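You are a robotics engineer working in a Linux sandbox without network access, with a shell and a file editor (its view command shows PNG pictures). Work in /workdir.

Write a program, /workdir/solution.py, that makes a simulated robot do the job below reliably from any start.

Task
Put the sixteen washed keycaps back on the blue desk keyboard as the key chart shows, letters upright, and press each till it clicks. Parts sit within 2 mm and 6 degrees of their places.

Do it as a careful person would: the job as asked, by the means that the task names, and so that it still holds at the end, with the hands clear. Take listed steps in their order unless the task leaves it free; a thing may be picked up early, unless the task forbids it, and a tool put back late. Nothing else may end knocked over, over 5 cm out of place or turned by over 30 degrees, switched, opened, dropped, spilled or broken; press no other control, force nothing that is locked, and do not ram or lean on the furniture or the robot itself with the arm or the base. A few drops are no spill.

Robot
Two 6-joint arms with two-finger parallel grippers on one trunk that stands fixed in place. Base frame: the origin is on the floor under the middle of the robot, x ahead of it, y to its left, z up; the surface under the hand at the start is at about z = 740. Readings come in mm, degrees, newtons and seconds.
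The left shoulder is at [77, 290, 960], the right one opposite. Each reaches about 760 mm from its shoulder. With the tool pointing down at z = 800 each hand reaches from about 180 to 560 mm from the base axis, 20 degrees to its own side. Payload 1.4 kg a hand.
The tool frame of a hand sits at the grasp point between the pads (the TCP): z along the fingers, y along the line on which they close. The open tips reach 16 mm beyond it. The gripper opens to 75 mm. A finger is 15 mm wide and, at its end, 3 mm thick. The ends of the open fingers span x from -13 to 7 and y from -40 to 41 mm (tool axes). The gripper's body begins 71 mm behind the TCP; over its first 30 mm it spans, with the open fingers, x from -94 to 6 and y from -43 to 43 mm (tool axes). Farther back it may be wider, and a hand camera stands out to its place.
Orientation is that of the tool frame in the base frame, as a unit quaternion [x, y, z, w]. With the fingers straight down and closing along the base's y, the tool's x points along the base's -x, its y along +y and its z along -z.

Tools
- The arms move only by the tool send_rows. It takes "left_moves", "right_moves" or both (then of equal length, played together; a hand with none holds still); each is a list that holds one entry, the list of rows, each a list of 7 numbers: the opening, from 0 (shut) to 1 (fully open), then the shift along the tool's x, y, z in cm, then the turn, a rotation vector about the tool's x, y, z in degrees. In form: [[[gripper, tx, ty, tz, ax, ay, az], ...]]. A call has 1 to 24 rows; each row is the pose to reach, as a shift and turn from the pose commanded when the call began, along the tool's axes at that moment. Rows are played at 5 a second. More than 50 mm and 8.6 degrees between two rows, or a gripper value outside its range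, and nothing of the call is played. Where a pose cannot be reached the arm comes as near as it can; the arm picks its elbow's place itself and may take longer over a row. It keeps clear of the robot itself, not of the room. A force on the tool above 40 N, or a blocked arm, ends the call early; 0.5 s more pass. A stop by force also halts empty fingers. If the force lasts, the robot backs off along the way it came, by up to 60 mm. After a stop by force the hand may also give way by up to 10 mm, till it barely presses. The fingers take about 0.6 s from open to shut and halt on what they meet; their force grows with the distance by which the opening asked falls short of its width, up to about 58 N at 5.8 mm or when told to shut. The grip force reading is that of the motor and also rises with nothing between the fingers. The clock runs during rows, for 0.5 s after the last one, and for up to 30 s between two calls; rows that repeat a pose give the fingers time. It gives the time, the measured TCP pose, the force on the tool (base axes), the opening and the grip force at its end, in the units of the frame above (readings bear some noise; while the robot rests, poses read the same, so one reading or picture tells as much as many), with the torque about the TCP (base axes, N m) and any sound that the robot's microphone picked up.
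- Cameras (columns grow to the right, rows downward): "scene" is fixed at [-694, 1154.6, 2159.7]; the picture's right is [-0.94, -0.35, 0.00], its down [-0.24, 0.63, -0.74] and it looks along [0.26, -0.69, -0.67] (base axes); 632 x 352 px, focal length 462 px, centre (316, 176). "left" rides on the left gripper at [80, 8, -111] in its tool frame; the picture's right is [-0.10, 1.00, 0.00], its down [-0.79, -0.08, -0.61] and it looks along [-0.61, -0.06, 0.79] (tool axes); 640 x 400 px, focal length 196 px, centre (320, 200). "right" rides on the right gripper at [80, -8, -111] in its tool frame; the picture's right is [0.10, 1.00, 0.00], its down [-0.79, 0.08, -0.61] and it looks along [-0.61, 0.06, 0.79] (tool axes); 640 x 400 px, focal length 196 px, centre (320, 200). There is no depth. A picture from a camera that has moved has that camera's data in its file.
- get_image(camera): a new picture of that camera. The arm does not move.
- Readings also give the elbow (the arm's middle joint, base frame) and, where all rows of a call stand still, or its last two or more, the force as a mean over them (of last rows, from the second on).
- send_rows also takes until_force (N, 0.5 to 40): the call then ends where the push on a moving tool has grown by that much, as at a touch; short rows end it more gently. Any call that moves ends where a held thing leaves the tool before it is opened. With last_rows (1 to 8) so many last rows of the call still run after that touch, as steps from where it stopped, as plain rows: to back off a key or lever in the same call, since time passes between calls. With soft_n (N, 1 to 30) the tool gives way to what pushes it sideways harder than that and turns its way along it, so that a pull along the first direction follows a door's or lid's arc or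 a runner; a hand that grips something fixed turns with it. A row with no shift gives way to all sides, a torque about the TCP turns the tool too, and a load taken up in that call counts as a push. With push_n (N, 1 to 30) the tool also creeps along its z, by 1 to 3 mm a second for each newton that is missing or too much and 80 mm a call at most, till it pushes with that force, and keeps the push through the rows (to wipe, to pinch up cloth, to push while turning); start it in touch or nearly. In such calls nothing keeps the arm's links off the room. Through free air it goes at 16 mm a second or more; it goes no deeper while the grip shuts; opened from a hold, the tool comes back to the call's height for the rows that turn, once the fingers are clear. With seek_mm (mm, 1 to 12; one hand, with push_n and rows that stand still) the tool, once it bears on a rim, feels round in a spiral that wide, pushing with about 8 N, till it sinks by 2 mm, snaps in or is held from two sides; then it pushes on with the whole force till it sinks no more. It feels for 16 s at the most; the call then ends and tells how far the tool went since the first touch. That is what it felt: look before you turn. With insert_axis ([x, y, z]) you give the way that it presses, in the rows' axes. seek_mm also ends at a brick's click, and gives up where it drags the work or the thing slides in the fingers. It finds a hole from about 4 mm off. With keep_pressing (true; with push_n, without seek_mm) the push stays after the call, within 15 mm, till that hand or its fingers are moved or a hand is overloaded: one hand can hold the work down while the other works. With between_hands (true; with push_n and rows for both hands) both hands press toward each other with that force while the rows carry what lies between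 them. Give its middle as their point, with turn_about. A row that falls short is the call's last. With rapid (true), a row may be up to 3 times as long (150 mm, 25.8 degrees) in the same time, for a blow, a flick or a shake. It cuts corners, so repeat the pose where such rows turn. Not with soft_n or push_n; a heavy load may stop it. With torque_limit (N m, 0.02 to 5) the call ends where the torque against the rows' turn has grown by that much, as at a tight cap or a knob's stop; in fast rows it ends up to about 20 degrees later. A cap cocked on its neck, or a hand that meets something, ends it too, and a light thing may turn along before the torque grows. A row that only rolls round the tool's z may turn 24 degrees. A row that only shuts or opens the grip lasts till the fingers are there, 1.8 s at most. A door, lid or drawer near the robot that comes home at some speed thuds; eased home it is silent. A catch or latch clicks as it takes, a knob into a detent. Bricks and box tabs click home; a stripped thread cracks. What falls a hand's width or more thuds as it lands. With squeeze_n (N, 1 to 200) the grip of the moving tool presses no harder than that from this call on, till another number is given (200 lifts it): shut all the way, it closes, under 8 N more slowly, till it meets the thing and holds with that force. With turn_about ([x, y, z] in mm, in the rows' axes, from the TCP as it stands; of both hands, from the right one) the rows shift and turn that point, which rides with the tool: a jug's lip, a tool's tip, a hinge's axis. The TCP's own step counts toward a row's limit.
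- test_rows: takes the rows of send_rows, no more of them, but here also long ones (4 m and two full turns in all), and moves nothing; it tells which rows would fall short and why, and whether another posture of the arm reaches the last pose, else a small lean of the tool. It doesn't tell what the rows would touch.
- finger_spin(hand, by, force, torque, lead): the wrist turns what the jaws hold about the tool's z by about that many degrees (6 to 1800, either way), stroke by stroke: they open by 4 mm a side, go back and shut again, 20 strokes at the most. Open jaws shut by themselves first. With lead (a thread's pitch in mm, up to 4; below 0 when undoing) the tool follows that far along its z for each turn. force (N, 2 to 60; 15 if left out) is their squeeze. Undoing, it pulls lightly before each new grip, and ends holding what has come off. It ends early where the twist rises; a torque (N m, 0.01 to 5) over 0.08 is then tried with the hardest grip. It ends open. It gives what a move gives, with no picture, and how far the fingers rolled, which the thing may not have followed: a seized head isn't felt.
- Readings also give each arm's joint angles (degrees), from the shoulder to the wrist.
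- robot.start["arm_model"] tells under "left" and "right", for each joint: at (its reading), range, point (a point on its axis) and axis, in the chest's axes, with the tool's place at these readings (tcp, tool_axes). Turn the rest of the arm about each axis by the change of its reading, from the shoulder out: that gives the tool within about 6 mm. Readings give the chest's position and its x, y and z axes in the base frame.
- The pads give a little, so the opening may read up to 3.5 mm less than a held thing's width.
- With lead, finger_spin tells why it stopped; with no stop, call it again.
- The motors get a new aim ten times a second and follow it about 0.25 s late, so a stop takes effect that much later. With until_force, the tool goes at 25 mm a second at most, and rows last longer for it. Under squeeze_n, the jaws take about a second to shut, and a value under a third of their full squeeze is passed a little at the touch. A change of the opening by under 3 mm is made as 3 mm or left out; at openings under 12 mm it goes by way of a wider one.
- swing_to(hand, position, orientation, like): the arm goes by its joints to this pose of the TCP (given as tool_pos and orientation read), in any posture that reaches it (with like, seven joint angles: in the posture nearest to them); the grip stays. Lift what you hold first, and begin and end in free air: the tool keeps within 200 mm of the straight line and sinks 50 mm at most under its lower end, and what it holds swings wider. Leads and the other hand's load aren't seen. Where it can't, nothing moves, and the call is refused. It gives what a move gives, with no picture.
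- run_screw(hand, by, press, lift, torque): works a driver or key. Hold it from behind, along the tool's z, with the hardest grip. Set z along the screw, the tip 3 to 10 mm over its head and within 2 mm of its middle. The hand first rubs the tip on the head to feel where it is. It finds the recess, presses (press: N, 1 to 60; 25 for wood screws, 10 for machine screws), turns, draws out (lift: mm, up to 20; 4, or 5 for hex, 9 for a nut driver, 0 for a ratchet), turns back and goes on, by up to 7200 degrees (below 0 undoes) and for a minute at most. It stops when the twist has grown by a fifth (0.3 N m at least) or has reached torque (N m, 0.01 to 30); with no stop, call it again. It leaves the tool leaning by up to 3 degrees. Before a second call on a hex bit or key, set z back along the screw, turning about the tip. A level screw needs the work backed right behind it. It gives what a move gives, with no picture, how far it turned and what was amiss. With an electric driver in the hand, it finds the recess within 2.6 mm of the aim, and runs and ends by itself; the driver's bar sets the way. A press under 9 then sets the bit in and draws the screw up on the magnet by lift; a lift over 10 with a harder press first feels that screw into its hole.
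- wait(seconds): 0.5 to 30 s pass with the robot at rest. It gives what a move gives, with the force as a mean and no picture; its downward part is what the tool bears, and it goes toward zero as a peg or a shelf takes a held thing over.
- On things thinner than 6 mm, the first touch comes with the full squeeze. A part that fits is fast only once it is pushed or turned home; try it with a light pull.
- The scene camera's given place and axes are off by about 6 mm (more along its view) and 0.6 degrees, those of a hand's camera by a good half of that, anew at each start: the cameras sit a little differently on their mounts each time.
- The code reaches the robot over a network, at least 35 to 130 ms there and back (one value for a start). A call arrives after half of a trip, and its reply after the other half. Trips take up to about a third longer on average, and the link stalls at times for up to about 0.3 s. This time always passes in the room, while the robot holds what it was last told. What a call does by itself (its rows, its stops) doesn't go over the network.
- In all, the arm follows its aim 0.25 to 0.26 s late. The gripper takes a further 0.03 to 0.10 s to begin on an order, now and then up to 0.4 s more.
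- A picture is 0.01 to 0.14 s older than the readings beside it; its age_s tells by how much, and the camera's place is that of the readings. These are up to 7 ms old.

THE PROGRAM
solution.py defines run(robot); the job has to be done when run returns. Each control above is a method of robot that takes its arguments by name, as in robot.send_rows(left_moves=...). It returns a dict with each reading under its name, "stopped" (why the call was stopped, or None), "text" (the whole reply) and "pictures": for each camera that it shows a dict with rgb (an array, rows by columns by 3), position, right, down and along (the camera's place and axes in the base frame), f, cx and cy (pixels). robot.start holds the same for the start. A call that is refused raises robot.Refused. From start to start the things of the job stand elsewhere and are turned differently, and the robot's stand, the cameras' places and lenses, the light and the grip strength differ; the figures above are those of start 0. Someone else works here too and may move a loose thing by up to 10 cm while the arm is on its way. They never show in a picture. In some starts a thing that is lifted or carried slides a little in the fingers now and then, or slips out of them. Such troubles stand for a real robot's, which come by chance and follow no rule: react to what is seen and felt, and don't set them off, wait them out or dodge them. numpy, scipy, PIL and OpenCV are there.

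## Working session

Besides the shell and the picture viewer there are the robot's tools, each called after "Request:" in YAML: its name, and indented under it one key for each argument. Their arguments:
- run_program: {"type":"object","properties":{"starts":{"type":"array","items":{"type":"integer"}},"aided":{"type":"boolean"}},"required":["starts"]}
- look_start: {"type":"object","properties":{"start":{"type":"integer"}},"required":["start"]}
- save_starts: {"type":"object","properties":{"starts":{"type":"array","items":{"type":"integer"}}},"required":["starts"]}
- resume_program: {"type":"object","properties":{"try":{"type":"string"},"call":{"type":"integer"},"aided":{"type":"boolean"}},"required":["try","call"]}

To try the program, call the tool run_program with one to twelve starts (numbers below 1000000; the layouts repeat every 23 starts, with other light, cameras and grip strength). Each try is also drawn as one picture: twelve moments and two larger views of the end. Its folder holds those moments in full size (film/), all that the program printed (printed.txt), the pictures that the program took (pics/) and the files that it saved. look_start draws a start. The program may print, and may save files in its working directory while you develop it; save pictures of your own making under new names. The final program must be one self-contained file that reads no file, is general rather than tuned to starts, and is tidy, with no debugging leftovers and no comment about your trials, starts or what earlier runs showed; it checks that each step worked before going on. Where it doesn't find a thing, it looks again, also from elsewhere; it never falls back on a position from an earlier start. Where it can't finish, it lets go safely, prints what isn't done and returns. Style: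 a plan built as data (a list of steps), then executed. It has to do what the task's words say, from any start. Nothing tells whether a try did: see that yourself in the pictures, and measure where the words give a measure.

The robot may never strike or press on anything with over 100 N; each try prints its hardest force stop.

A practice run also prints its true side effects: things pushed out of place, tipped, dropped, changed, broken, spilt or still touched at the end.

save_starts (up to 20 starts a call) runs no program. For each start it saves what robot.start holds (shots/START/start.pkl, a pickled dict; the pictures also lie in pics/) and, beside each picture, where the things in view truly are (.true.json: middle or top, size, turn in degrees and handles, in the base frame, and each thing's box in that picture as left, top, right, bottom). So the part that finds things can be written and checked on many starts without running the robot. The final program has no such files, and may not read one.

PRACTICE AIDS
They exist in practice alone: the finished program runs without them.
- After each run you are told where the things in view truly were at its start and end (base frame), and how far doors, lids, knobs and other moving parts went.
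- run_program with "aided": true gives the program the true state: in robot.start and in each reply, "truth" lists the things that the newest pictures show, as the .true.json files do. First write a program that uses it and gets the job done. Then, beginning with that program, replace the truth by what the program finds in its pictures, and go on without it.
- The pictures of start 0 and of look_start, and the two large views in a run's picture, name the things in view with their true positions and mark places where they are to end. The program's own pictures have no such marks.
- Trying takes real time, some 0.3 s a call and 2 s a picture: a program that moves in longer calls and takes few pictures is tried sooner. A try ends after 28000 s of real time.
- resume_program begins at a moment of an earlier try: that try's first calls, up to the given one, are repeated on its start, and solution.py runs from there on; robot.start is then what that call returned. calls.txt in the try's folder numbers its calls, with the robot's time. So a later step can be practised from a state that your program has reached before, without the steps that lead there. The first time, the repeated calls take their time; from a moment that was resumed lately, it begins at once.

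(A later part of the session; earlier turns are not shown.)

```bash
cd /workdir; cat src/p5_plan.py
```

```text
# ---------------------------------------------------------------- choosing grasps and viewpoints

GRIP_HEIGHT = 7.0  # of the fingers' lowest edge over the cap's base; lower, they jam between the keys
DEEP_GRIP_HEIGHT = 5.0  # for a cap that only goes to another spot on the table
FINGER_ROOM = 4.5  # beside a cap, for each open finger
HOVER = 45.0
CARRY_HEIGHT = KEY_TOPS + 18
TRAVEL_HEIGHT = 805.0
PITCHES = (12, -12, 20, -20, 27, -27, 33, -33, 38, -37, 43, 47)
STEEP_PITCHES = (66, -66, 73, -73, 80, -80)
GRIPPER_BODY = np.r_[box((4, -46, -96), (-48, 0, 48), (-87, -120)), box((-5, -87), (-40, 40), (-190, -260))]
CAMERA_BODY = apply(shift(78, 0, -127) @ turn("y", -37.5), box((-13, 13), (-21, 21), (0, -26)))
HAND_BODY = np.r_[GRIPPER_BODY, CAMERA_BODY]
TRUNK = [(shift(0, 0, 820), (154, 450, 43)), *((shift(*place), (50, 35, 125)) for place in SHOULDER.values())]

Grasp = namedtuple("Grasp", "side hold width pitch skew")  # hold: the tip's pose in the cap's frame
Move = namedtuple("Move", "cost action grasp goal")  # goal: the cap's pose on the table afterwards
NO_MOVE = Move(math.inf, None, None, None)


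def lowest_edge(pitch):
    """The point of the fingers' ends that meets a cap's sloping sides."""
    return np.array([5 if pitch > 0 else -8, 0, 0])


def hand_points(opening):
    """Points on the outside of the hand, in the tip's frame."""
    fingers = [(x, sign * (opening / 2 + thickness), -up)
               for up, thickness in ((0, 2.6), (8, 3.8), (16, 5), (24, 6.3), (40, 11), (60, 19))
               for x in (5, -1.5 - up / 2, -8 - 0.9 * up) for sign in (1, -1)]
    return np.r_[fingers, HAND_BODY]


def box_distance(points, T, half):
    """The distance from the nearest of the points to a box with its middle at T."""
    outside = np.abs(apply(inverse(T), points)) - half
    return float((np.linalg.norm(np.maximum(outside, 0), axis=1) + np.minimum(outside.max(1), 0)).min())


def trunk_room(side, q):
    """How far the hand is from the robot's own body at these joint angles, as the arm itself reckons."""
    points = apply(forward(side, q), hand_points(22))
    return min(box_distance(points, *block) for block in TRUNK)


def wrist_room(T, q):
    """How high the wrist is over the table; where it bends back, its motor hangs lower."""
    return (T @ inverse(WRIST_TO_TIP))[2, 3] - TABLE - 30 - 75 * max(0.0, math.sin(link_angles(q)[2]))


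def shortfall(value, least, ample):
    """A cost that rises from 0 at `ample` to 1 at `least`, and is infinite below."""
    return math.inf if value < least else max(0.0, (ample - value) / (ample - least)) ** 2


def grip_height(grasp):
    """Of the fingers' lowest edge over the cap's base."""
    return apply(grasp.hold, lowest_edge(grasp.pitch))[2]


def pick_pose(T, grasp):
    """The tip's pose for gripping a cap that lies at T; the closing fingers undo a skew."""
    return T @ turn("z", grasp.skew) @ grasp.hold


def pick_opening(grasp):
    skew = math.radians(abs(grasp.skew))
    return grasp.width and grasp.width * (math.cos(skew) + math.sin(skew)) + 2 * FINGER_ROOM


def doubt(grasp, failed):
    """A cost for each grasp like this one that has failed."""
    return 2 * sum(grasp.side == other.side and length(between(grasp.hold, other.hold)[3:]) < 45 for other in failed)


def grasps(key, T, height=GRIP_HEIGHT):
    """Ways to hold a cap that lies at T by two opposite faces."""
    widths = {1: 18.0, 2: CAP_HEIGHT + 2} if is_bar(key) else {0: 2 * key.half, 1: 18.0}
    for side, (axis, width), sign, pitch in itertools.product(SIDES, widths.items(), (1, -1), PITCHES):
        x, y, z = sign * T[:3, axis]
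        if abs(z) > 0.3:
            continue
        if upright(T):
            places, reach = [(0, 0, height)], -lowest_edge(pitch)
        elif is_bar(key):
            places, reach = [(0, 0, CAP_HEIGHT / 2)] if axis == 2 else [(-50, 0, 1), (50, 0, 1)], (0, 0, 3.5)
        else:
            places, reach = [(0, 0, 1)], (0, 0, 3.5)
        for place in places:
            hand = level(*apply(T, place), math.degrees(math.atan2(-x, y))) @ turn("y", 180 - pitch) @ shift(*reach)
            yield Grasp(side, inverse(T) @ hand, width, pitch, 0)


def rough_grasps(key, T):
    """Grasps that only serve to carry a cap: askew on a small one, off the middle of a long one."""
    for grasp in grasps(key, T, DEEP_GRIP_HEIGHT) if abs(T[2, 2]) > 0.9 else ():
        if key.half < 10:
            yield from (grasp._replace(skew=skew) for skew in (-14, 14, -28, 28))
        elif grasp.width < 19:
            yield from (grasp._replace(hold=shift(share * key.half) @ grasp.hold) for share in (-0.35, 0.35, -0.7, 0.7))


def hooks(key, T, way):
    """Ways to set shut fingers behind a cap that lies at T, so as to draw it along this direction."""
    fingers = hand_points(0)[:-len(HAND_BODY)]
    for side, lean, roll in itertools.product(SIDES, (0, 20, 30, 38, 45), (0, -90, 90)):
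        x, y, _ = middle(T) - SHOULDER[side]
        hand = turn("z", math.degrees(math.atan2(y, x))) @ turn("y", -lean) @ turn("z", roll) @ DOWN
        hand[2, 3] = TABLE + 3 - apply(hand, fingers)[:, 2].min()
        for gap in range(12, 100, 3):
            pose = shift(*(middle(T)[:2] - gap * way)) @ hand
            if box_distance(apply(pose, fingers), T @ shift(z=CAP_HEIGHT / 2), (key.half, 9, 5.5)) > 5:
                yield Grasp(side, inverse(T) @ pose, 0, lean, 0)
                break


def grasp_cost(grasp):
    off_middle = max(abs(grasp.hold[0, 3]) - 10, 0) if grasp.width else 0
    return (grasp.pitch / 25) ** 2 + 0.4 * (grasp.width > 19) + abs(grasp.skew) / 10 + off_middle / 10


def resting(key, T):
    """A cap with the orientation of T on the table, over the origin."""
    return on_table(key, shift(*-middle(T)) @ T)


def tumbles(key, T, grasp):
    """Tilts in which to let go of an overturned cap so that it falls on a face nearer its base.

    From its top a cap goes by way of a side, but the space bar is tipped end over end.
    """
    goal, slack, pitches = 0, 42, PITCHES
    if tilt(T) > 150:
        goal, slack, pitches = (0, 72, STEEP_PITCHES) if is_bar(key) else (SIDE_TILT, 22, PITCHES)
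    for pitch, roll in [*((pitch, 0) for pitch in pitches), (grasp.pitch, -64), (grasp.pitch, 64)]:
        hand = pick_pose(T, grasp) @ turn("y", grasp.pitch) @ turn("x", roll) @ turn("y", -pitch)
        rest = resting(key, hand @ inverse(grasp.hold))
        unsteady = goal and (roll or (key.half > 10 and abs(rest[2, 0]) > 0.3))
        if abs(tilt(rest) - goal) < slack and not unsteady:
            heights = apply(rest @ grasp.hold, hand_points(pick_opening(grasp)))[:, 2] - TABLE
            lift = max(1.0, 3 - heights[:6].min())
            if heights[-len(HAND_BODY):].min() + lift > 8:
                yield 4 * ((tilt(rest) - goal) / slack) ** 2 + (pitch / 30) ** 2 + abs(roll) / 30, shift(z=lift) @ rest


def remoteness(spot):
    """A cost for a spot on the table so near the trunk, or so far out, that some grasps are barred."""
    away = min(length(spot - shoulder[:2]) for shoulder in SHOULDER.values())
    return np.interp(spot[0], (240, 330), (1, 0)) + np.interp(away, (420, 520), (0, 1))


class Planner:
    """Rates poses of the hands for reach and clearance, and picks the next move of a cap."""

    def __init__(self, scene):
        self.scene = scene

    def reach_cost(self, side, T):
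        q = self.scene.estimate.joints(side, T)
        across = -SIDES[side] * T[1, 3]
        cost = (shortfall(joint_room(q), 5, 15) + 4 * shortfall(q[2] - STRAIGHT_ELBOW, 20, 58)
                + shortfall(260 - across, 0, 160) + shortfall(wrist_room(T, q), 25, 50))
        return cost + 2 * shortfall(trunk_room(side, q), 2, 22) if cost < math.inf else cost

    def pose_cost(self, side, T, opening, name=None, on_keyboard=False):
        """How awkward it is to come down to this pose; the cap `name` is no obstacle."""
        cost = self.reach_cost(side, T)
        if cost == math.inf:
            return cost
        cost = max(cost, self.reach_cost(side, shift(z=HOVER) @ T))
        points = apply(T, hand_points(opening))
        body = points[-len(HAND_BODY):]
        cost += shortfall(body[:, 2].min() - TABLE, 8, 30) + shortfall(points[:, 2].min() - TABLE, 1, 2)
        if not self.scene.has_keyboard or cost == math.inf:
            return cost
        board = self.scene.pose("keyboard") @ shift(z=-13)
        cost += shortfall(box_distance(body, board, (*BOARD_HALF, 13)), 3, 20)
        if on_keyboard:
            return cost
        cost += 2 * shortfall(box_distance(points, board, (*BOARD_HALF, 13)), -2, 8)
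        for other in self.scene.lying - {name}:
            place = self.scene.pose(other) @ shift(z=CAP_HEIGHT / 2)
            if length(place[:2, 3] - T[:2, 3]) < 220:
                cost += 2 * shortfall(box_distance(points, place, (KEYS[other].half, 9, 5.5)), -4, 6)
        low = points[(points[:, 2] < TABLE + 45) & (np.linalg.norm(points[:, :2] - T[:2, 3], axis=1) > 25)]
        return cost + 0.1 * np.count_nonzero(~self.scene.is_bare(low))

    def pick_cost(self, key, T, grasp):
        return self.pose_cost(grasp.side, pick_pose(T, grasp), pick_opening(grasp), key.name)

    def is_free(self, key, spot, margin=22):
        """Whether there is bare table all round the spot, away from the keyboard and the other caps."""
        room = key.half + margin
        ring = box(np.linspace(-room, room, 7), np.linspace(-room, room, 7), (0,))[:, :2]
        ring = ring[np.linalg.norm(ring, axis=1) <= room + 1]
        return (box_distance([(*spot, KEY_TOPS)], self.scene.pose("keyboard"), (*BOARD_HALF, 1)) > room + 10
                and self.scene.is_bare(spot + ring).all()
                and all(length(spot - self.scene.place(other)) > room + KEYS[other].half
                        for other in self.scene.lying - {key.name}))

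    def is_way_free(self, key, T, goal):
        """Whether a cap can slide from pose T to the goal without meeting anything."""
        ring = box(np.linspace(-key.half, key.half, 7), (-9, 0, 9), (CAP_HEIGHT / 2,))
        swept = np.concatenate([apply(T + (goal - T) * share, ring) for share in np.linspace(0.25, 1, 6)])
        ahead = swept[np.abs(apply(inverse(T), swept)[:, :2] / (key.half + 16, 25)).max(1) > 1]
        return (box_distance(swept, self.scene.pose("keyboard") @ shift(z=-13), (*BOARD_HALF, 13)) > 0
                and self.scene.is_bare(ahead).sum() >= 0.8 * len(ahead)
                and all(box_distance(swept, self.scene.pose(other), (KEYS[other].half, 9, 11)) > 8
                        for other in self.scene.lying - {key.name}))

    def free_spots(self, key, *places):
        """Free spots with what it costs to go by them between these places, cheapest first."""
        spots = [spot for spot in box(range(240, 580, 30), range(-360, 361, 30), (0,))[:, :2] if self.is_free(key, spot)]
        return sorted(((remoteness(spot) + sum(length(spot - place) for place in places) / 400, spot)
                       for spot in spots), key=first)

    def best_spot(self, key, spots, rest, needs, limit=math.inf):
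        """The cheapest way to stand the cap as `rest` on a spot, so that it suits the grasps `needs`."""
        best = math.inf, None
        for way, spot in spots:
            for yaw in range(0, 360, 30) if way < limit else ():
                cost, goal = way, level(*spot, 0, yaw) @ rest
                for grasp in needs:
                    cost += self.pick_cost(key, goal, grasp) if cost < limit else 0
                if cost < limit:
                    best, limit = (cost, goal), cost
        return best

    def push_cost(self, side, T):
        """How awkward it is to push down at this pose of the tip: the pose commanded must clear the trunk too."""
        cost = self.pose_cost(side, T, 18, on_keyboard=True)
        if cost < math.inf:
            room = trunk_room(side, pushing(side, self.scene.estimate.joints(side, T), 17))
            cost += np.interp(room, (-15, 0, 12), (6, 2, 0))
        return cost

    def stem_cost(self, key, side, held):
        """The cost of bringing a cap so held to its stem, and the pose held: a blank cap fits both ways round."""
        pitch = -math.degrees(math.asin(held[0, 2]))
        if abs(held[1, 0]) > 0.7 and not (-30 < pitch < -16 or pitch > 16):  # the fingers would rest on the next row
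            return math.inf, held
        options = [(0.0, held), (0.3 if is_bar(key) else math.inf, held @ turn("z", 180))]
        return min(((cost + self.push_cost(side, self.scene.slot(key) @ inverse(pose)), pose)
                    for cost, pose in cheapest(options, 2)), key=first)

    def endings(self, key, T, grasp):
        """What a grasp can achieve, and at what cost: the stem for an upright cap, else a tumble."""
        if upright(T):
            return [(2 * grasp_cost(grasp) + self.stem_cost(key, grasp.side, inverse(grasp.hold))[0], None)]
        return list(tumbles(key, T, grasp))

    def direct(self, key, T, failed, spots):
        """The cheapest move that takes the cap straight to an ending."""
        moves = [(self.pick_cost(key, T, grasp) + doubt(grasp, failed) + cost, grasp, goal)
                 for grasp in grasps(key, T) for cost, goal in self.endings(key, T, grasp)]
        best = NO_MOVE
        for cost, grasp, goal in cheapest(moves, 6):
            if goal is not None:
                more, goal = self.best_spot(key, spots, goal, [grasp], best.cost - cost)
                cost += more
            if cost < best.cost:
                best = Move(cost, "insert" if goal is None else "carry", grasp, goal)
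        return best

    def relay(self, key, T, failed, spots, best):
        """A move to a free spot from which an ending can be reached, if that is cheaper than `best`."""
        picks = [(self.pick_cost(key, T, grasp) + doubt(grasp, failed) + grasp_cost(grasp) / 2, grasp)
                 for grasp in (*grasps(key, T, DEEP_GRIP_HEIGHT), *(rough_grasps(key, T) if best.cost > 5 else ()))]
        ends = [(cost + doubt(grasp, failed), grasp) for grasp in grasps(key, T) for cost, _ in self.endings(key, T, grasp)]
        for (pick, now), (end, later) in itertools.product(cheapest(picks, 4), cheapest(ends, 4)):
            cost = pick + end + 2
            more, goal = self.best_spot(key, spots, resting(key, T), [later, now._replace(skew=0)], best.cost - cost)
            if cost + more < best.cost:
                best = Move(cost + more, "carry", now, goal)
        return best

    def drag(self, key, T, failed):
        """The cheapest move that draws the cap over the table to where it can be gripped."""
        options = []
        for angle, distance in itertools.product(np.radians(range(0, 360, 20)), (30, 50, 70)):
            way = np.array([math.cos(angle), math.sin(angle)])
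            goal = shift(*distance * way) @ T
            if self.is_way_free(key, T, goal):
                grip = min(self.pick_cost(key, goal, grasp) + grasp_cost(grasp) for grasp in grasps(key, goal))
                options.append((min(grip, 8 + min(length(goal[:2, 3] - p[:2]) for p in SHOULDER.values()) / 50), way, goal))
        moves = [(4 + grip + self.pick_cost(key, T, hook) + self.pick_cost(key, goal, hook) + grasp_cost(hook) / 2
                  + doubt(hook, failed), "drag", hook, goal)
                 for grip, way, goal in cheapest(options, 20) for hook in hooks(key, T, way)]
        return Move(*min(moves + [NO_MOVE], key=first))

    def on_keys(self, key, failed, action, height=GRIP_HEIGHT, yaw=0):
        """The cheapest way to grip a cap that lies on the keyboard at this key's place."""
        options = (grasp._replace(hold=turn("z", yaw) @ grasp.hold) for grasp in grasps(key, np.eye(4), height))
        return Move(*min(((self.endings(key, np.eye(4), grasp)[0][0] + doubt(grasp, failed), action, grasp, None)
                          for grasp in options), key=first))

    def salvage(self, key, x, y, yaw, failed):
        """A stand-in for the key at the place on the keyboard where its cap has fallen, and a move to grip it there.

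        The tries take turns between a cap that sticks out and one that has sunk into an empty slot.
        """
        for slot in (KEYS[name] for name in WASHED if name not in self.scene.seated):
            room = slot.half - key.half
            if len(failed) % 2 and room >= 0 and abs(x - slot.x) < slot.half and abs(y - slot.y) < 8:
                key = key._replace(x=np.clip(x, slot.x - room, slot.x + room), y=slot.y)
                return key, self.on_keys(key, failed, "salvage")
        key = key._replace(x=x, y=y)
        return key, self.on_keys(key, failed, "salvage", CAP_HEIGHT + (2, 0, 0, 1)[len(failed) % 4], yaw)

    def next_move(self, key, failed):
        """The best next move of a cap that lies on the table, given the grasps that have failed."""
        T = self.scene.pose(key.name)
        spots = self.free_spots(key, T[:2, 3], self.scene.slot(key)[:2, 3])
        best = self.relay(key, T, failed, spots, self.direct(key, T, failed, spots))
        picks = (self.pick_cost(key, T, grasp) + doubt(grasp, failed)
                 for grasp in grasps(key, T) if cheapest(self.endings(key, T, grasp), 1))
        if best.cost > 12 and min(picks, default=0) > 3:
            return min(best, self.drag(key, T, failed), key=first)
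        return best

    def viewpoints(self, spot, height):
        """Sides and poses from which a hand's camera looks down on the spot, best first."""
        views = []
        for side, swing, back in itertools.product(SIDES, (0, -45, 45, -90, 90), range(0, 200, 30)):
            out = np.asarray(spot, float) - SHOULDER[side][:2]
            yaw = math.degrees(math.atan2(out[1], out[0])) + swing
            T = level(*(spot - back * out / length(out)), height, yaw) @ shift(28) @ DOWN
            cost = self.pose_cost(side, T, FULL_OPENING, on_keyboard=True) + back / 40 + abs(swing) / 90
            views.append((cost, side, swing, T))
        best = {}
        for cost, side, swing, T in cheapest(views, len(views)):
            best.setdefault((side, swing), (cost, side, T))
        return list(best.values())
```

```bash
cd /workdir; cat src/p6_job.py
```

```text
# ---------------------------------------------------------------- the job

CARRY_SQUEEZE, PUSH_SQUEEZE = 10, 14
PUSH_FORCES = (6, 12, 17, 22, 27)
WIDTH_SLOPE = 5 / 11  # by how much a cap narrows for each millimetre of height
PAD_GIVE = 0.35
UNCLICKED = 1.0  # by how much a cap stands higher till it clicks
SURVEY_SPOTS = [np.array([x, y]) for x in (480, 300, 620) for y in (100, -100, 300, -300)]


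class Job:
    """The steps of the plan."""

    def __init__(self, robot):
        self.scene = Scene()
        self.planner = Planner(self.scene)
        self.arms = {side: Arm(robot, side, self.scene.estimate) for side in SIDES}

    # ---- getting about and looking

    def park(self, side):
        arm = self.arms[side]
        if not arm.parked:
            arm.travel(shift(270, 450 * SIDES[side], 950) @ DOWN, 880)
            arm.parked = True

    def use(self, side):
        """This arm, with the other one out of its way."""
        for other in SIDES.keys() - {side}:
            self.park(other)
        return self.arms[side]

    def view(self, side, T):
        """Take in what the camera shows from this pose; tell whether that includes the keyboard."""
        arm = self.use(side)
        arm.asked_opening = FULL_OPENING
        arm.travel(T, TRAVEL_HEIGHT)
        arm.set_opening(FULL_OPENING)
        picture = arm.look()
        found = self.scene.see_keyboard(picture)
        if self.scene.has_keyboard:
            self.scene.see_table(picture)
        if found:
            self.scene.see_stems(picture)
        return picture, found

    def view_spot(self, spot, height, rank=0, sides=SIDES):
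        views = [(cost + self.arms[side].parked, side, T)
                 for cost, side, T in self.planner.viewpoints(spot, height) if side in sides]
        if views:
            with contextlib.suppress(Trouble):
                return self.view(*sorted(views, key=first)[rank % len(views)][1:])
        return None, False

    def measure_fingers(self, side):
        """Find where the camera truly sits, from pictures of the fingers against bare table."""
        arm = self.use(side)
        for x, y in ((260, 380), (250, 220), (330, 300), (400, 120), (260, 60), (450, 250)):
            arm.travel(shift(x, y * SIDES[side], 840) @ turn("y", 195), TRAVEL_HEIGHT)
            pictures = []
            for opening in (FULL_OPENING, 58, 42, 26):
                arm.set_opening(opening)
                pictures.append(arm.look())
            mount = fit_mount(pictures)
            if mount is not None:
                arm.mount = mount
                return
        raise Trouble(f"the {side} fingers do not show clearly")

    def find_keyboard(self):
        last = self.scene.pose("keyboard")[:2, 3] if self.scene.has_keyboard else (420, 0)
        for spot in [last, *SURVEY_SPOTS]:
            picture, found = self.view_spot(spot, 900)
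            if found:
                return
            guesses = keyboard_guesses(picture, self.scene.camera(picture), set(WASHED) - self.scene.seated) if picture else []
            if guesses and self.view_spot(guesses[0][:2, 3], 850)[1]:
                return
        raise Trouble("the keyboard is not to be seen")

    def learn_arm(self, side):
        """Look at the keyboard from several postures, which shows the arm's errors."""
        for rank, (along, height) in enumerate(((0, 860), (70, 830), (-70, 830), (0, 900))):
            self.view_spot(apply(self.scene.pose("keyboard"), (along, 0, 0))[:2], height, rank, [side])

    def find_caps(self, names):
        """Look where these caps were last, at what lies unread, and round the table, till they are found."""
        scene = self.scene
        for rank, height in enumerate((820, 810, 840)):
            visited = []
            while missing := [name for name in names if name not in scene.lying | scene.on_stem | scene.seated]:
                last = [scene.place(name) for name in missing if name in scene.estimate.placed]
                near = last[0] if last else scene.pose("keyboard")[:2, 3]
                unread, others = (sorted(spots, key=lambda spot: length(spot - near)) for spots in (scene.unread, SURVEY_SPOTS))
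                views = [(spot, height + 20) for spot in last] + [(spot, height) for spot in unread]
                views += [(spot, height + 60) for spot in others]
                reach = 250 if len(last) == len(missing) else math.inf
                views = [(spot, z) for spot, z in views
                         if length(spot - near) < reach and all(length(spot - other) > 20 for other in visited)]
                if not views:
                    break
                visited.append(views[0][0])
                self.view_spot(*views[0], rank)

    def find_on_keyboard(self, key):
        """Where on the keyboard a cap has fallen: x, y and its turn."""
        scene, misfits = self.scene, []
        for rank, along in itertools.product(range(2), (-100, 0, 100)):
            picture, found = self.view_spot(apply(scene.pose("keyboard"), (along, 0, 0))[:2], 860, rank)
            if found:
                missing = set(WASHED) - scene.seated - scene.on_stem
                misfits.append(keyboard_misfit(picture, scene.in_camera(picture, scene.pose("keyboard")), missing))
        place = worst_patch(misfits, key) if misfits else None
        if place is None:
            raise Trouble("it is not to be seen")
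        return place

    def inspect(self):
        """Make sure that each cap that has clicked shows on its stem, with its legend upright."""
        scene = self.scene
        scene.on_stem -= scene.seated
        for rank, name in itertools.product(range(3), WASHED):
            if name in scene.seated - scene.on_stem:
                self.view_spot(scene.slot(KEYS[name])[:2, 3], 835, rank)
        scene.seated &= scene.on_stem

    # ---- handling a cap

    def hover_over(self, arm, key, grasp):
        """Bring the open hand over the cap and make sure that the grasp still suits it."""
        scene, planned = self.scene, self.scene.pose(key.name)
        hover = shift(z=HOVER) @ pick_pose(planned, grasp)
        arm.asked_opening = pick_opening(grasp)
        arm.travel(hover, hover[2, 3] + 5)
        arm.shake(arm.aim(hover))
        picture = arm.look()
        scene.see_keyboard(picture)
        if key.name not in scene.see_table(picture) and not (key.name in scene.lying and scene.track_cap(picture, key)):
            scene.lying.discard(key.name)
            raise Trouble("it is not where it was")
        change = between(planned, scene.pose(key.name))
        if length(change[:3]) > 15 or length(change[3:]) > 15:
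            raise Trouble("it has been moved")
        if self.planner.pick_cost(key, scene.pose(key.name), grasp) == math.inf:
            raise Trouble("there is no longer room for the hand")

    def close_in(self, arm, key, grasp, height, tolerance):
        """Bring the open fingers to this height over their grasp, by what the camera shows."""
        for _ in range(3):
            arm.settle(shift(z=height) @ pick_pose(self.scene.pose(key.name), grasp), tolerance, 6)
            picture = arm.look()
            self.scene.see_keyboard(picture, search=False)
            self.scene.track_cap(picture, key)
            miss = arm.tip()[:3, 3] - pick_pose(self.scene.pose(key.name), grasp)[:3, 3] - (0, 0, height)
            if length(miss[:2]) < tolerance[0] + 0.8 and abs(miss[2]) < tolerance[1] + 0.5:
                return

    def grip(self, arm, key, grasp):
        """Shut the fingers on the cap; if the grip is a good one, it is then the arm's load."""
        T = self.scene.pose(key.name)
        hold = inverse(T) @ arm.tip()
        arm.shut(CARRY_SQUEEZE)
        if upright(T) and not grasp.skew:
            height = (grasp.width - arm.opening - PAD_GIVE) / WIDTH_SLOPE
            if 1.5 < height < 10:
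                self.scene.estimate.feel(arm.side, arm.q, lowest_edge(grasp.pitch), T[2, 3] + height)
            good = abs(height - grip_height(grasp)) < 1.2 + GRIP_HEIGHT - grip_height(grasp)
            across = grasp.hold[:3, 1]  # the fingers centre the cap and square it
            hold = turn("z", math.degrees(math.asin(np.cross(hold[:3, 1], across)[2]))) @ hold
            hold[:3, 3] -= across * (across @ hold[:3, 3])
            hold[2, 3] += height - apply(hold, lowest_edge(grasp.pitch))[2]
        else:
            good, hold = grasp.width - 4.8 < arm.opening < pick_opening(grasp) - 7.5, grasp.hold
        if good:
            arm.load = Load(key, grasp, inverse(hold), arm.opening)
        return good

    def pick(self, arm, key, grasp):
        """Grip a cap that lies on the table, and lift it."""
        self.hover_over(arm, key, grasp)
        self.close_in(arm, key, grasp, 13, (2.0, 2.5))
        for _ in range(4):
            self.close_in(arm, key, grasp, 0, (1.2, 0.9))
            if self.grip(arm, key, grasp):
                self.scene.lying.discard(key.name)
                return arm.rise(arm.tip()[2, 3] + CARRY_HEIGHT - TABLE, step=6)
            arm.set_opening(pick_opening(grasp))
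            if not self.scene.track_cap(arm.look(), key):
                self.scene.lying.discard(key.name)
                raise Trouble("it got away from the fingers")
        raise Trouble("no good grip on it")

    def check_load(self, arm, picture):
        """Make sure that the cap is still held as it was, and note by its legend how it has slid."""
        key, _, held, opening = arm.load
        if abs(arm.opening - opening) > 1.6:
            raise Trouble("it has slid in the fingers")
        top = inverse(arm.mount) @ held @ shift(z=CAP_HEIGHT)
        if not is_bar(key) and picture.sharpness(top) > 0.85:
            score, offset = find_legend(picture, top, key, 5)
            along = np.cross(held[1, :3], (0, 0, 1))  # the only level way in which the fingers let it slide
            if score > 0.7:
                arm.load = arm.load._replace(pose=held @ shift(*along * (along[:2] @ offset)))

    def release(self, arm, opening, way, **options):
        """Set the fingers to this opening, draw them out this way, and go up."""
        arm.load = None
        arm.set_opening(opening, **options)
        arm.shake(arm.aim(shift(*way) @ arm.tip()), 1.2)
        arm.rise(TRAVEL_HEIGHT - 15)

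    def withdraw(self, arm):
        """Let go of a cap on the keyboard, and make sure that the fingers have come free of the keys."""
        low, shut = arm.tip(), arm.opening
        for opening in (shut + 2.8, 0, shut + 2.8, 0):
            with contextlib.suppress(Trouble):
                self.release(arm, opening, (0, 0, 12), squeeze_n=1)
            arm.set_opening(shut + 12)
            if arm.opening > shut + 8:
                return
            arm.travel(low, step=5)
        raise Trouble("the fingers are stuck between the keys")

    def set_down(self, arm, goal, check=True):
        """Carry the load to this pose on the table and let it go."""
        key, _, held, _ = arm.load
        T = goal @ inverse(held)
        above = shift(z=CARRY_HEIGHT - TABLE) @ T
        arm.travel(above, above[2, 3], step=25)
        picture = arm.look()
        self.scene.see_keyboard(picture)
        self.scene.see_table(picture)
        if check and not self.planner.is_free(key, goal[:2, 3], 12):
            raise Trouble("the spot for it is no longer free")
        arm.settle(shift(z=10) @ T, (3, 2), 2)
        arm.settle(T, (3, 1.5), 4)
        if tilt(goal) < 1:
            self.scene.estimate.put(key.name, goal, 3)
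            self.scene.lying.add(key.name)
        else:
            self.scene.estimate.lose(key.name, goal)
        self.release(arm, arm.opening + 2 * FINGER_ROOM + 2, -22 * T[:3, 2])

    def sight_keyboard(self, arm):
        """Where the fingers hide the keys, look from nearer the keyboard's middle."""
        board, tip = self.scene.pose("keyboard"), arm.tip()
        in_view = apply(inverse(board), apply(tip, (45, 0, 0)))[:2]
        aside = board[:2, :2] @ (np.clip(in_view, (-95, -20), (95, 20)) - in_view)
        T = shift(*aside, CARRY_HEIGHT + CAP_HEIGHT - tip[2, 3]) @ tip
        if self.planner.reach_cost(arm.side, T) < math.inf:
            arm.travel(T, T[2, 3], step=25)
        if not self.scene.see_keyboard(arm.look()):
            raise KeyboardGone("the keyboard is not where it was")

    def line_up(self, arm, key, held):
        """Bring the hand to just over the cap's stem; give the tip's pose for the cap to be home."""
        scene, low, hidden = self.scene, False, False
        for tries in range(8):
            cost, held = self.planner.stem_cost(key, arm.side, arm.load.pose if arm.load else held)
            if cost == math.inf:
                raise Trouble("the hand can no longer reach the stem")
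            home, base = scene.slot(key) @ inverse(held), held[:3, 3]
            over = shift(z=CAP_HEIGHT + 4) @ home
            miss, askew = length((apply(arm.tip(), base) - apply(over, base))[:2]), length(between(arm.tip(), over)[3:])
            if low and miss < 1.2 + 0.15 * tries and askew < 1.6 + 0.25 * tries:
                return home, base
            low = miss < 12 and askew < 12
            if low:
                arm.settle(over, (0.9, 1.5), 3, base)
            else:
                carry = shift(z=CARRY_HEIGHT - KEY_TOPS - 4) @ over
                arm.travel(carry, carry[2, 3], step=25)
            picture = arm.look()
            if arm.load:
                self.check_load(arm, picture)
            scene.estimate.loosen("keyboard", 0.3)
            if not scene.see_keyboard(picture) and not hidden:
                self.sight_keyboard(arm)
                low, hidden = False, True
        raise Trouble("the hand does not come to rest over the stem")

    def reach_in(self, arm, key, grasp):
        """Bring the open fingers to a cap that lies unclicked at this key's place; below the tops they have little room."""
        arm.set_opening(grasp.width + (-0.5 if grip_height(grasp) < CAP_HEIGHT - 2 else 26))
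        home, base = self.line_up(arm, key, inverse(grasp.hold))
        arm.settle(shift(z=5) @ home, (0.8, 2.0), 4, base)
        arm.settle(shift(z=UNCLICKED) @ home, (1.0, 0.9), 3, base)

    def push_home(self, arm, key, held):
        """Come down over the stem and push, harder and harder, till the cap clicks."""
        for _ in range(2):
            home, base = self.line_up(arm, key, held)
            arm.clicked = False
            try:
                arm.settle(shift(z=5) @ home, (1.0, 2.5), 4, base)
                for force in PUSH_FORCES if arm.tip()[2, 3] < home[2, 3] + 9 else ():
                    if not arm.clicked:
                        arm.push(home, force, squeeze_n=PUSH_SQUEEZE)
                arm.shake(arm.aim(arm.tip()), 1.2)
            except Trouble:
                if not arm.clicked:
                    raise
            self.scene.estimate.loosen("keyboard", 1.5)
            if arm.clicked:
                return self.scene.seated.add(key.name)
            arm.rise(CARRY_HEIGHT + GRIP_HEIGHT, step=5)
        raise Trouble("it does not click")

    # ---- the planner's moves

    def insert(self, arm, key, move):
        """Take the cap to its stem, push it home and let it go."""
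        self.pick(arm, key, move.grasp)
        self.push_home(arm, key, arm.load.pose)
        self.withdraw(arm)

    def carry(self, arm, key, move):
        """Take the cap to another place on the table."""
        self.pick(arm, key, move.grasp)
        self.set_down(arm, move.goal)

    def drag(self, arm, key, move):
        """With shut fingers behind it, draw the cap over the table."""
        way = (move.goal - self.scene.pose(key.name))[:2, 3]
        self.hover_over(arm, key, move.grasp)
        for height in (13, 0):
            self.close_in(arm, key, move.grasp, height, (2.0, 1.5))
        start = pick_pose(self.scene.pose(key.name), move.grasp)
        self.scene.lying.discard(key.name)
        self.scene.estimate.lose(key.name, move.goal)
        for distance in np.linspace(length(way) + 7, 0, 5, endpoint=False)[::-1]:
            arm.settle(shift(*way * distance / length(way)) @ start, (5, 2), 1)
        arm.rise(TRAVEL_HEIGHT - 15)

    def press(self, arm, key, move):
        """Push home a cap that has fallen onto its stem: in the grip, which squares it, or else with shut fingers."""
        self.scene.on_stem.discard(key.name)
        for _ in range(3):
            self.reach_in(arm, key, move.grasp)
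            self.scene.estimate.put(key.name, shift(z=UNCLICKED) @ self.scene.slot(key), 1)
            if self.grip(arm, key, move.grasp):
                self.push_home(arm, key, arm.load.pose)
                return self.withdraw(arm)
            self.withdraw(arm)
        arm.set_opening(0)
        self.push_home(arm, key, inverse(shift(z=CAP_HEIGHT - GRIP_HEIGHT) @ move.grasp.hold))
        arm.rise(TRAVEL_HEIGHT - 15)

    def salvage(self, arm, key, move):
        """Take a cap that has fallen onto the keyboard, however it lies, and let it go just over the table."""
        self.reach_in(arm, key, move.grasp)
        arm.shut(CARRY_SQUEEZE)
        if not 8 < arm.opening < move.grasp.width + 9:
            self.withdraw(arm)
            raise Trouble("the fingers have missed it")
        grasp = move.grasp._replace(hold=shift(z=CAP_HEIGHT - grip_height(move.grasp)) @ move.grasp.hold)
        arm.load = Load(key, grasp, inverse(grasp.hold), arm.opening)
        self.scene.estimate.lose(key.name, arm.tip())
        self.let_go(arm)
        self.scene.lying.discard(key.name)

    def let_go(self, arm):
        """Free the hand; a cap that it still holds goes back on the table."""
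        for tries_left in (2, 1, 0):
            if arm.load:
                key, grasp, held, _ = arm.load
                with contextlib.suppress(Trouble):
                    arm.rise(CARRY_HEIGHT + GRIP_HEIGHT)
                    spots = self.planner.free_spots(key, arm.tip()[:2, 3])
                    rest = resting(key, self.scene.pose(key.name))
                    goal = self.planner.best_spot(key, spots, rest, [grasp._replace(skew=0)])[1]
                    self.set_down(arm, self.scene.pose(key.name) if goal is None else goal, tries_left)
        arm.rise(TRAVEL_HEIGHT - 15)

    def seat(self, name, limit):
        """Bring one cap home, by way of free spots where that is needed, unless a move costs over `limit`."""
        scene, failed = self.scene, []
        for _ in range(20):
            self.find_caps([name])
            key = KEYS[name]
            if name in scene.seated:
                return
            if name in scene.on_stem:
                move = self.planner.on_keys(key, failed, "press")
            elif name in scene.lying:
                move = self.planner.next_move(key, failed)
                if move.cost > limit:
                    return
            else:
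                key, move = self.planner.salvage(key, *self.find_on_keyboard(key), failed)
            if move.cost == math.inf:  # no hand can get at it, unless it was seen wrongly or has been moved since
                scene.lying.discard(name)
                continue
            arm = self.use(move.grasp.side)
            try:
                getattr(self, move.action)(arm, key, move)
            except Trouble as trouble:
                failed.append(move.grasp)
                self.let_go(arm)
                if isinstance(trouble, KeyboardGone):
                    self.find_keyboard()
        raise Trouble("it would not go home")


def make_plan():
    """The steps in their order, each a method of Job and its arguments."""
    return [
        *((Job.measure_fingers, side) for side in SIDES),
        (Job.find_keyboard,),
        *((Job.learn_arm, side) for side in SIDES),
        (Job.find_caps, WASHED),
        *((Job.seat, name, limit) for limit in (3.5, math.inf) for name in WASHED),
        (Job.inspect,),
        *((Job.seat, name, math.inf) for name in WASHED),
        *((Job.park, side) for side in SIDES),
    ]


def run(robot):
    job = Job(robot)
    for step, *arguments in make_plan():
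        try:
            step(job, *arguments)
        except Trouble as trouble:
            print(f"{step.__name__} {arguments}: {trouble}")
    print("not done:", [name for name in WASHED if name not in job.scene.seated])
```

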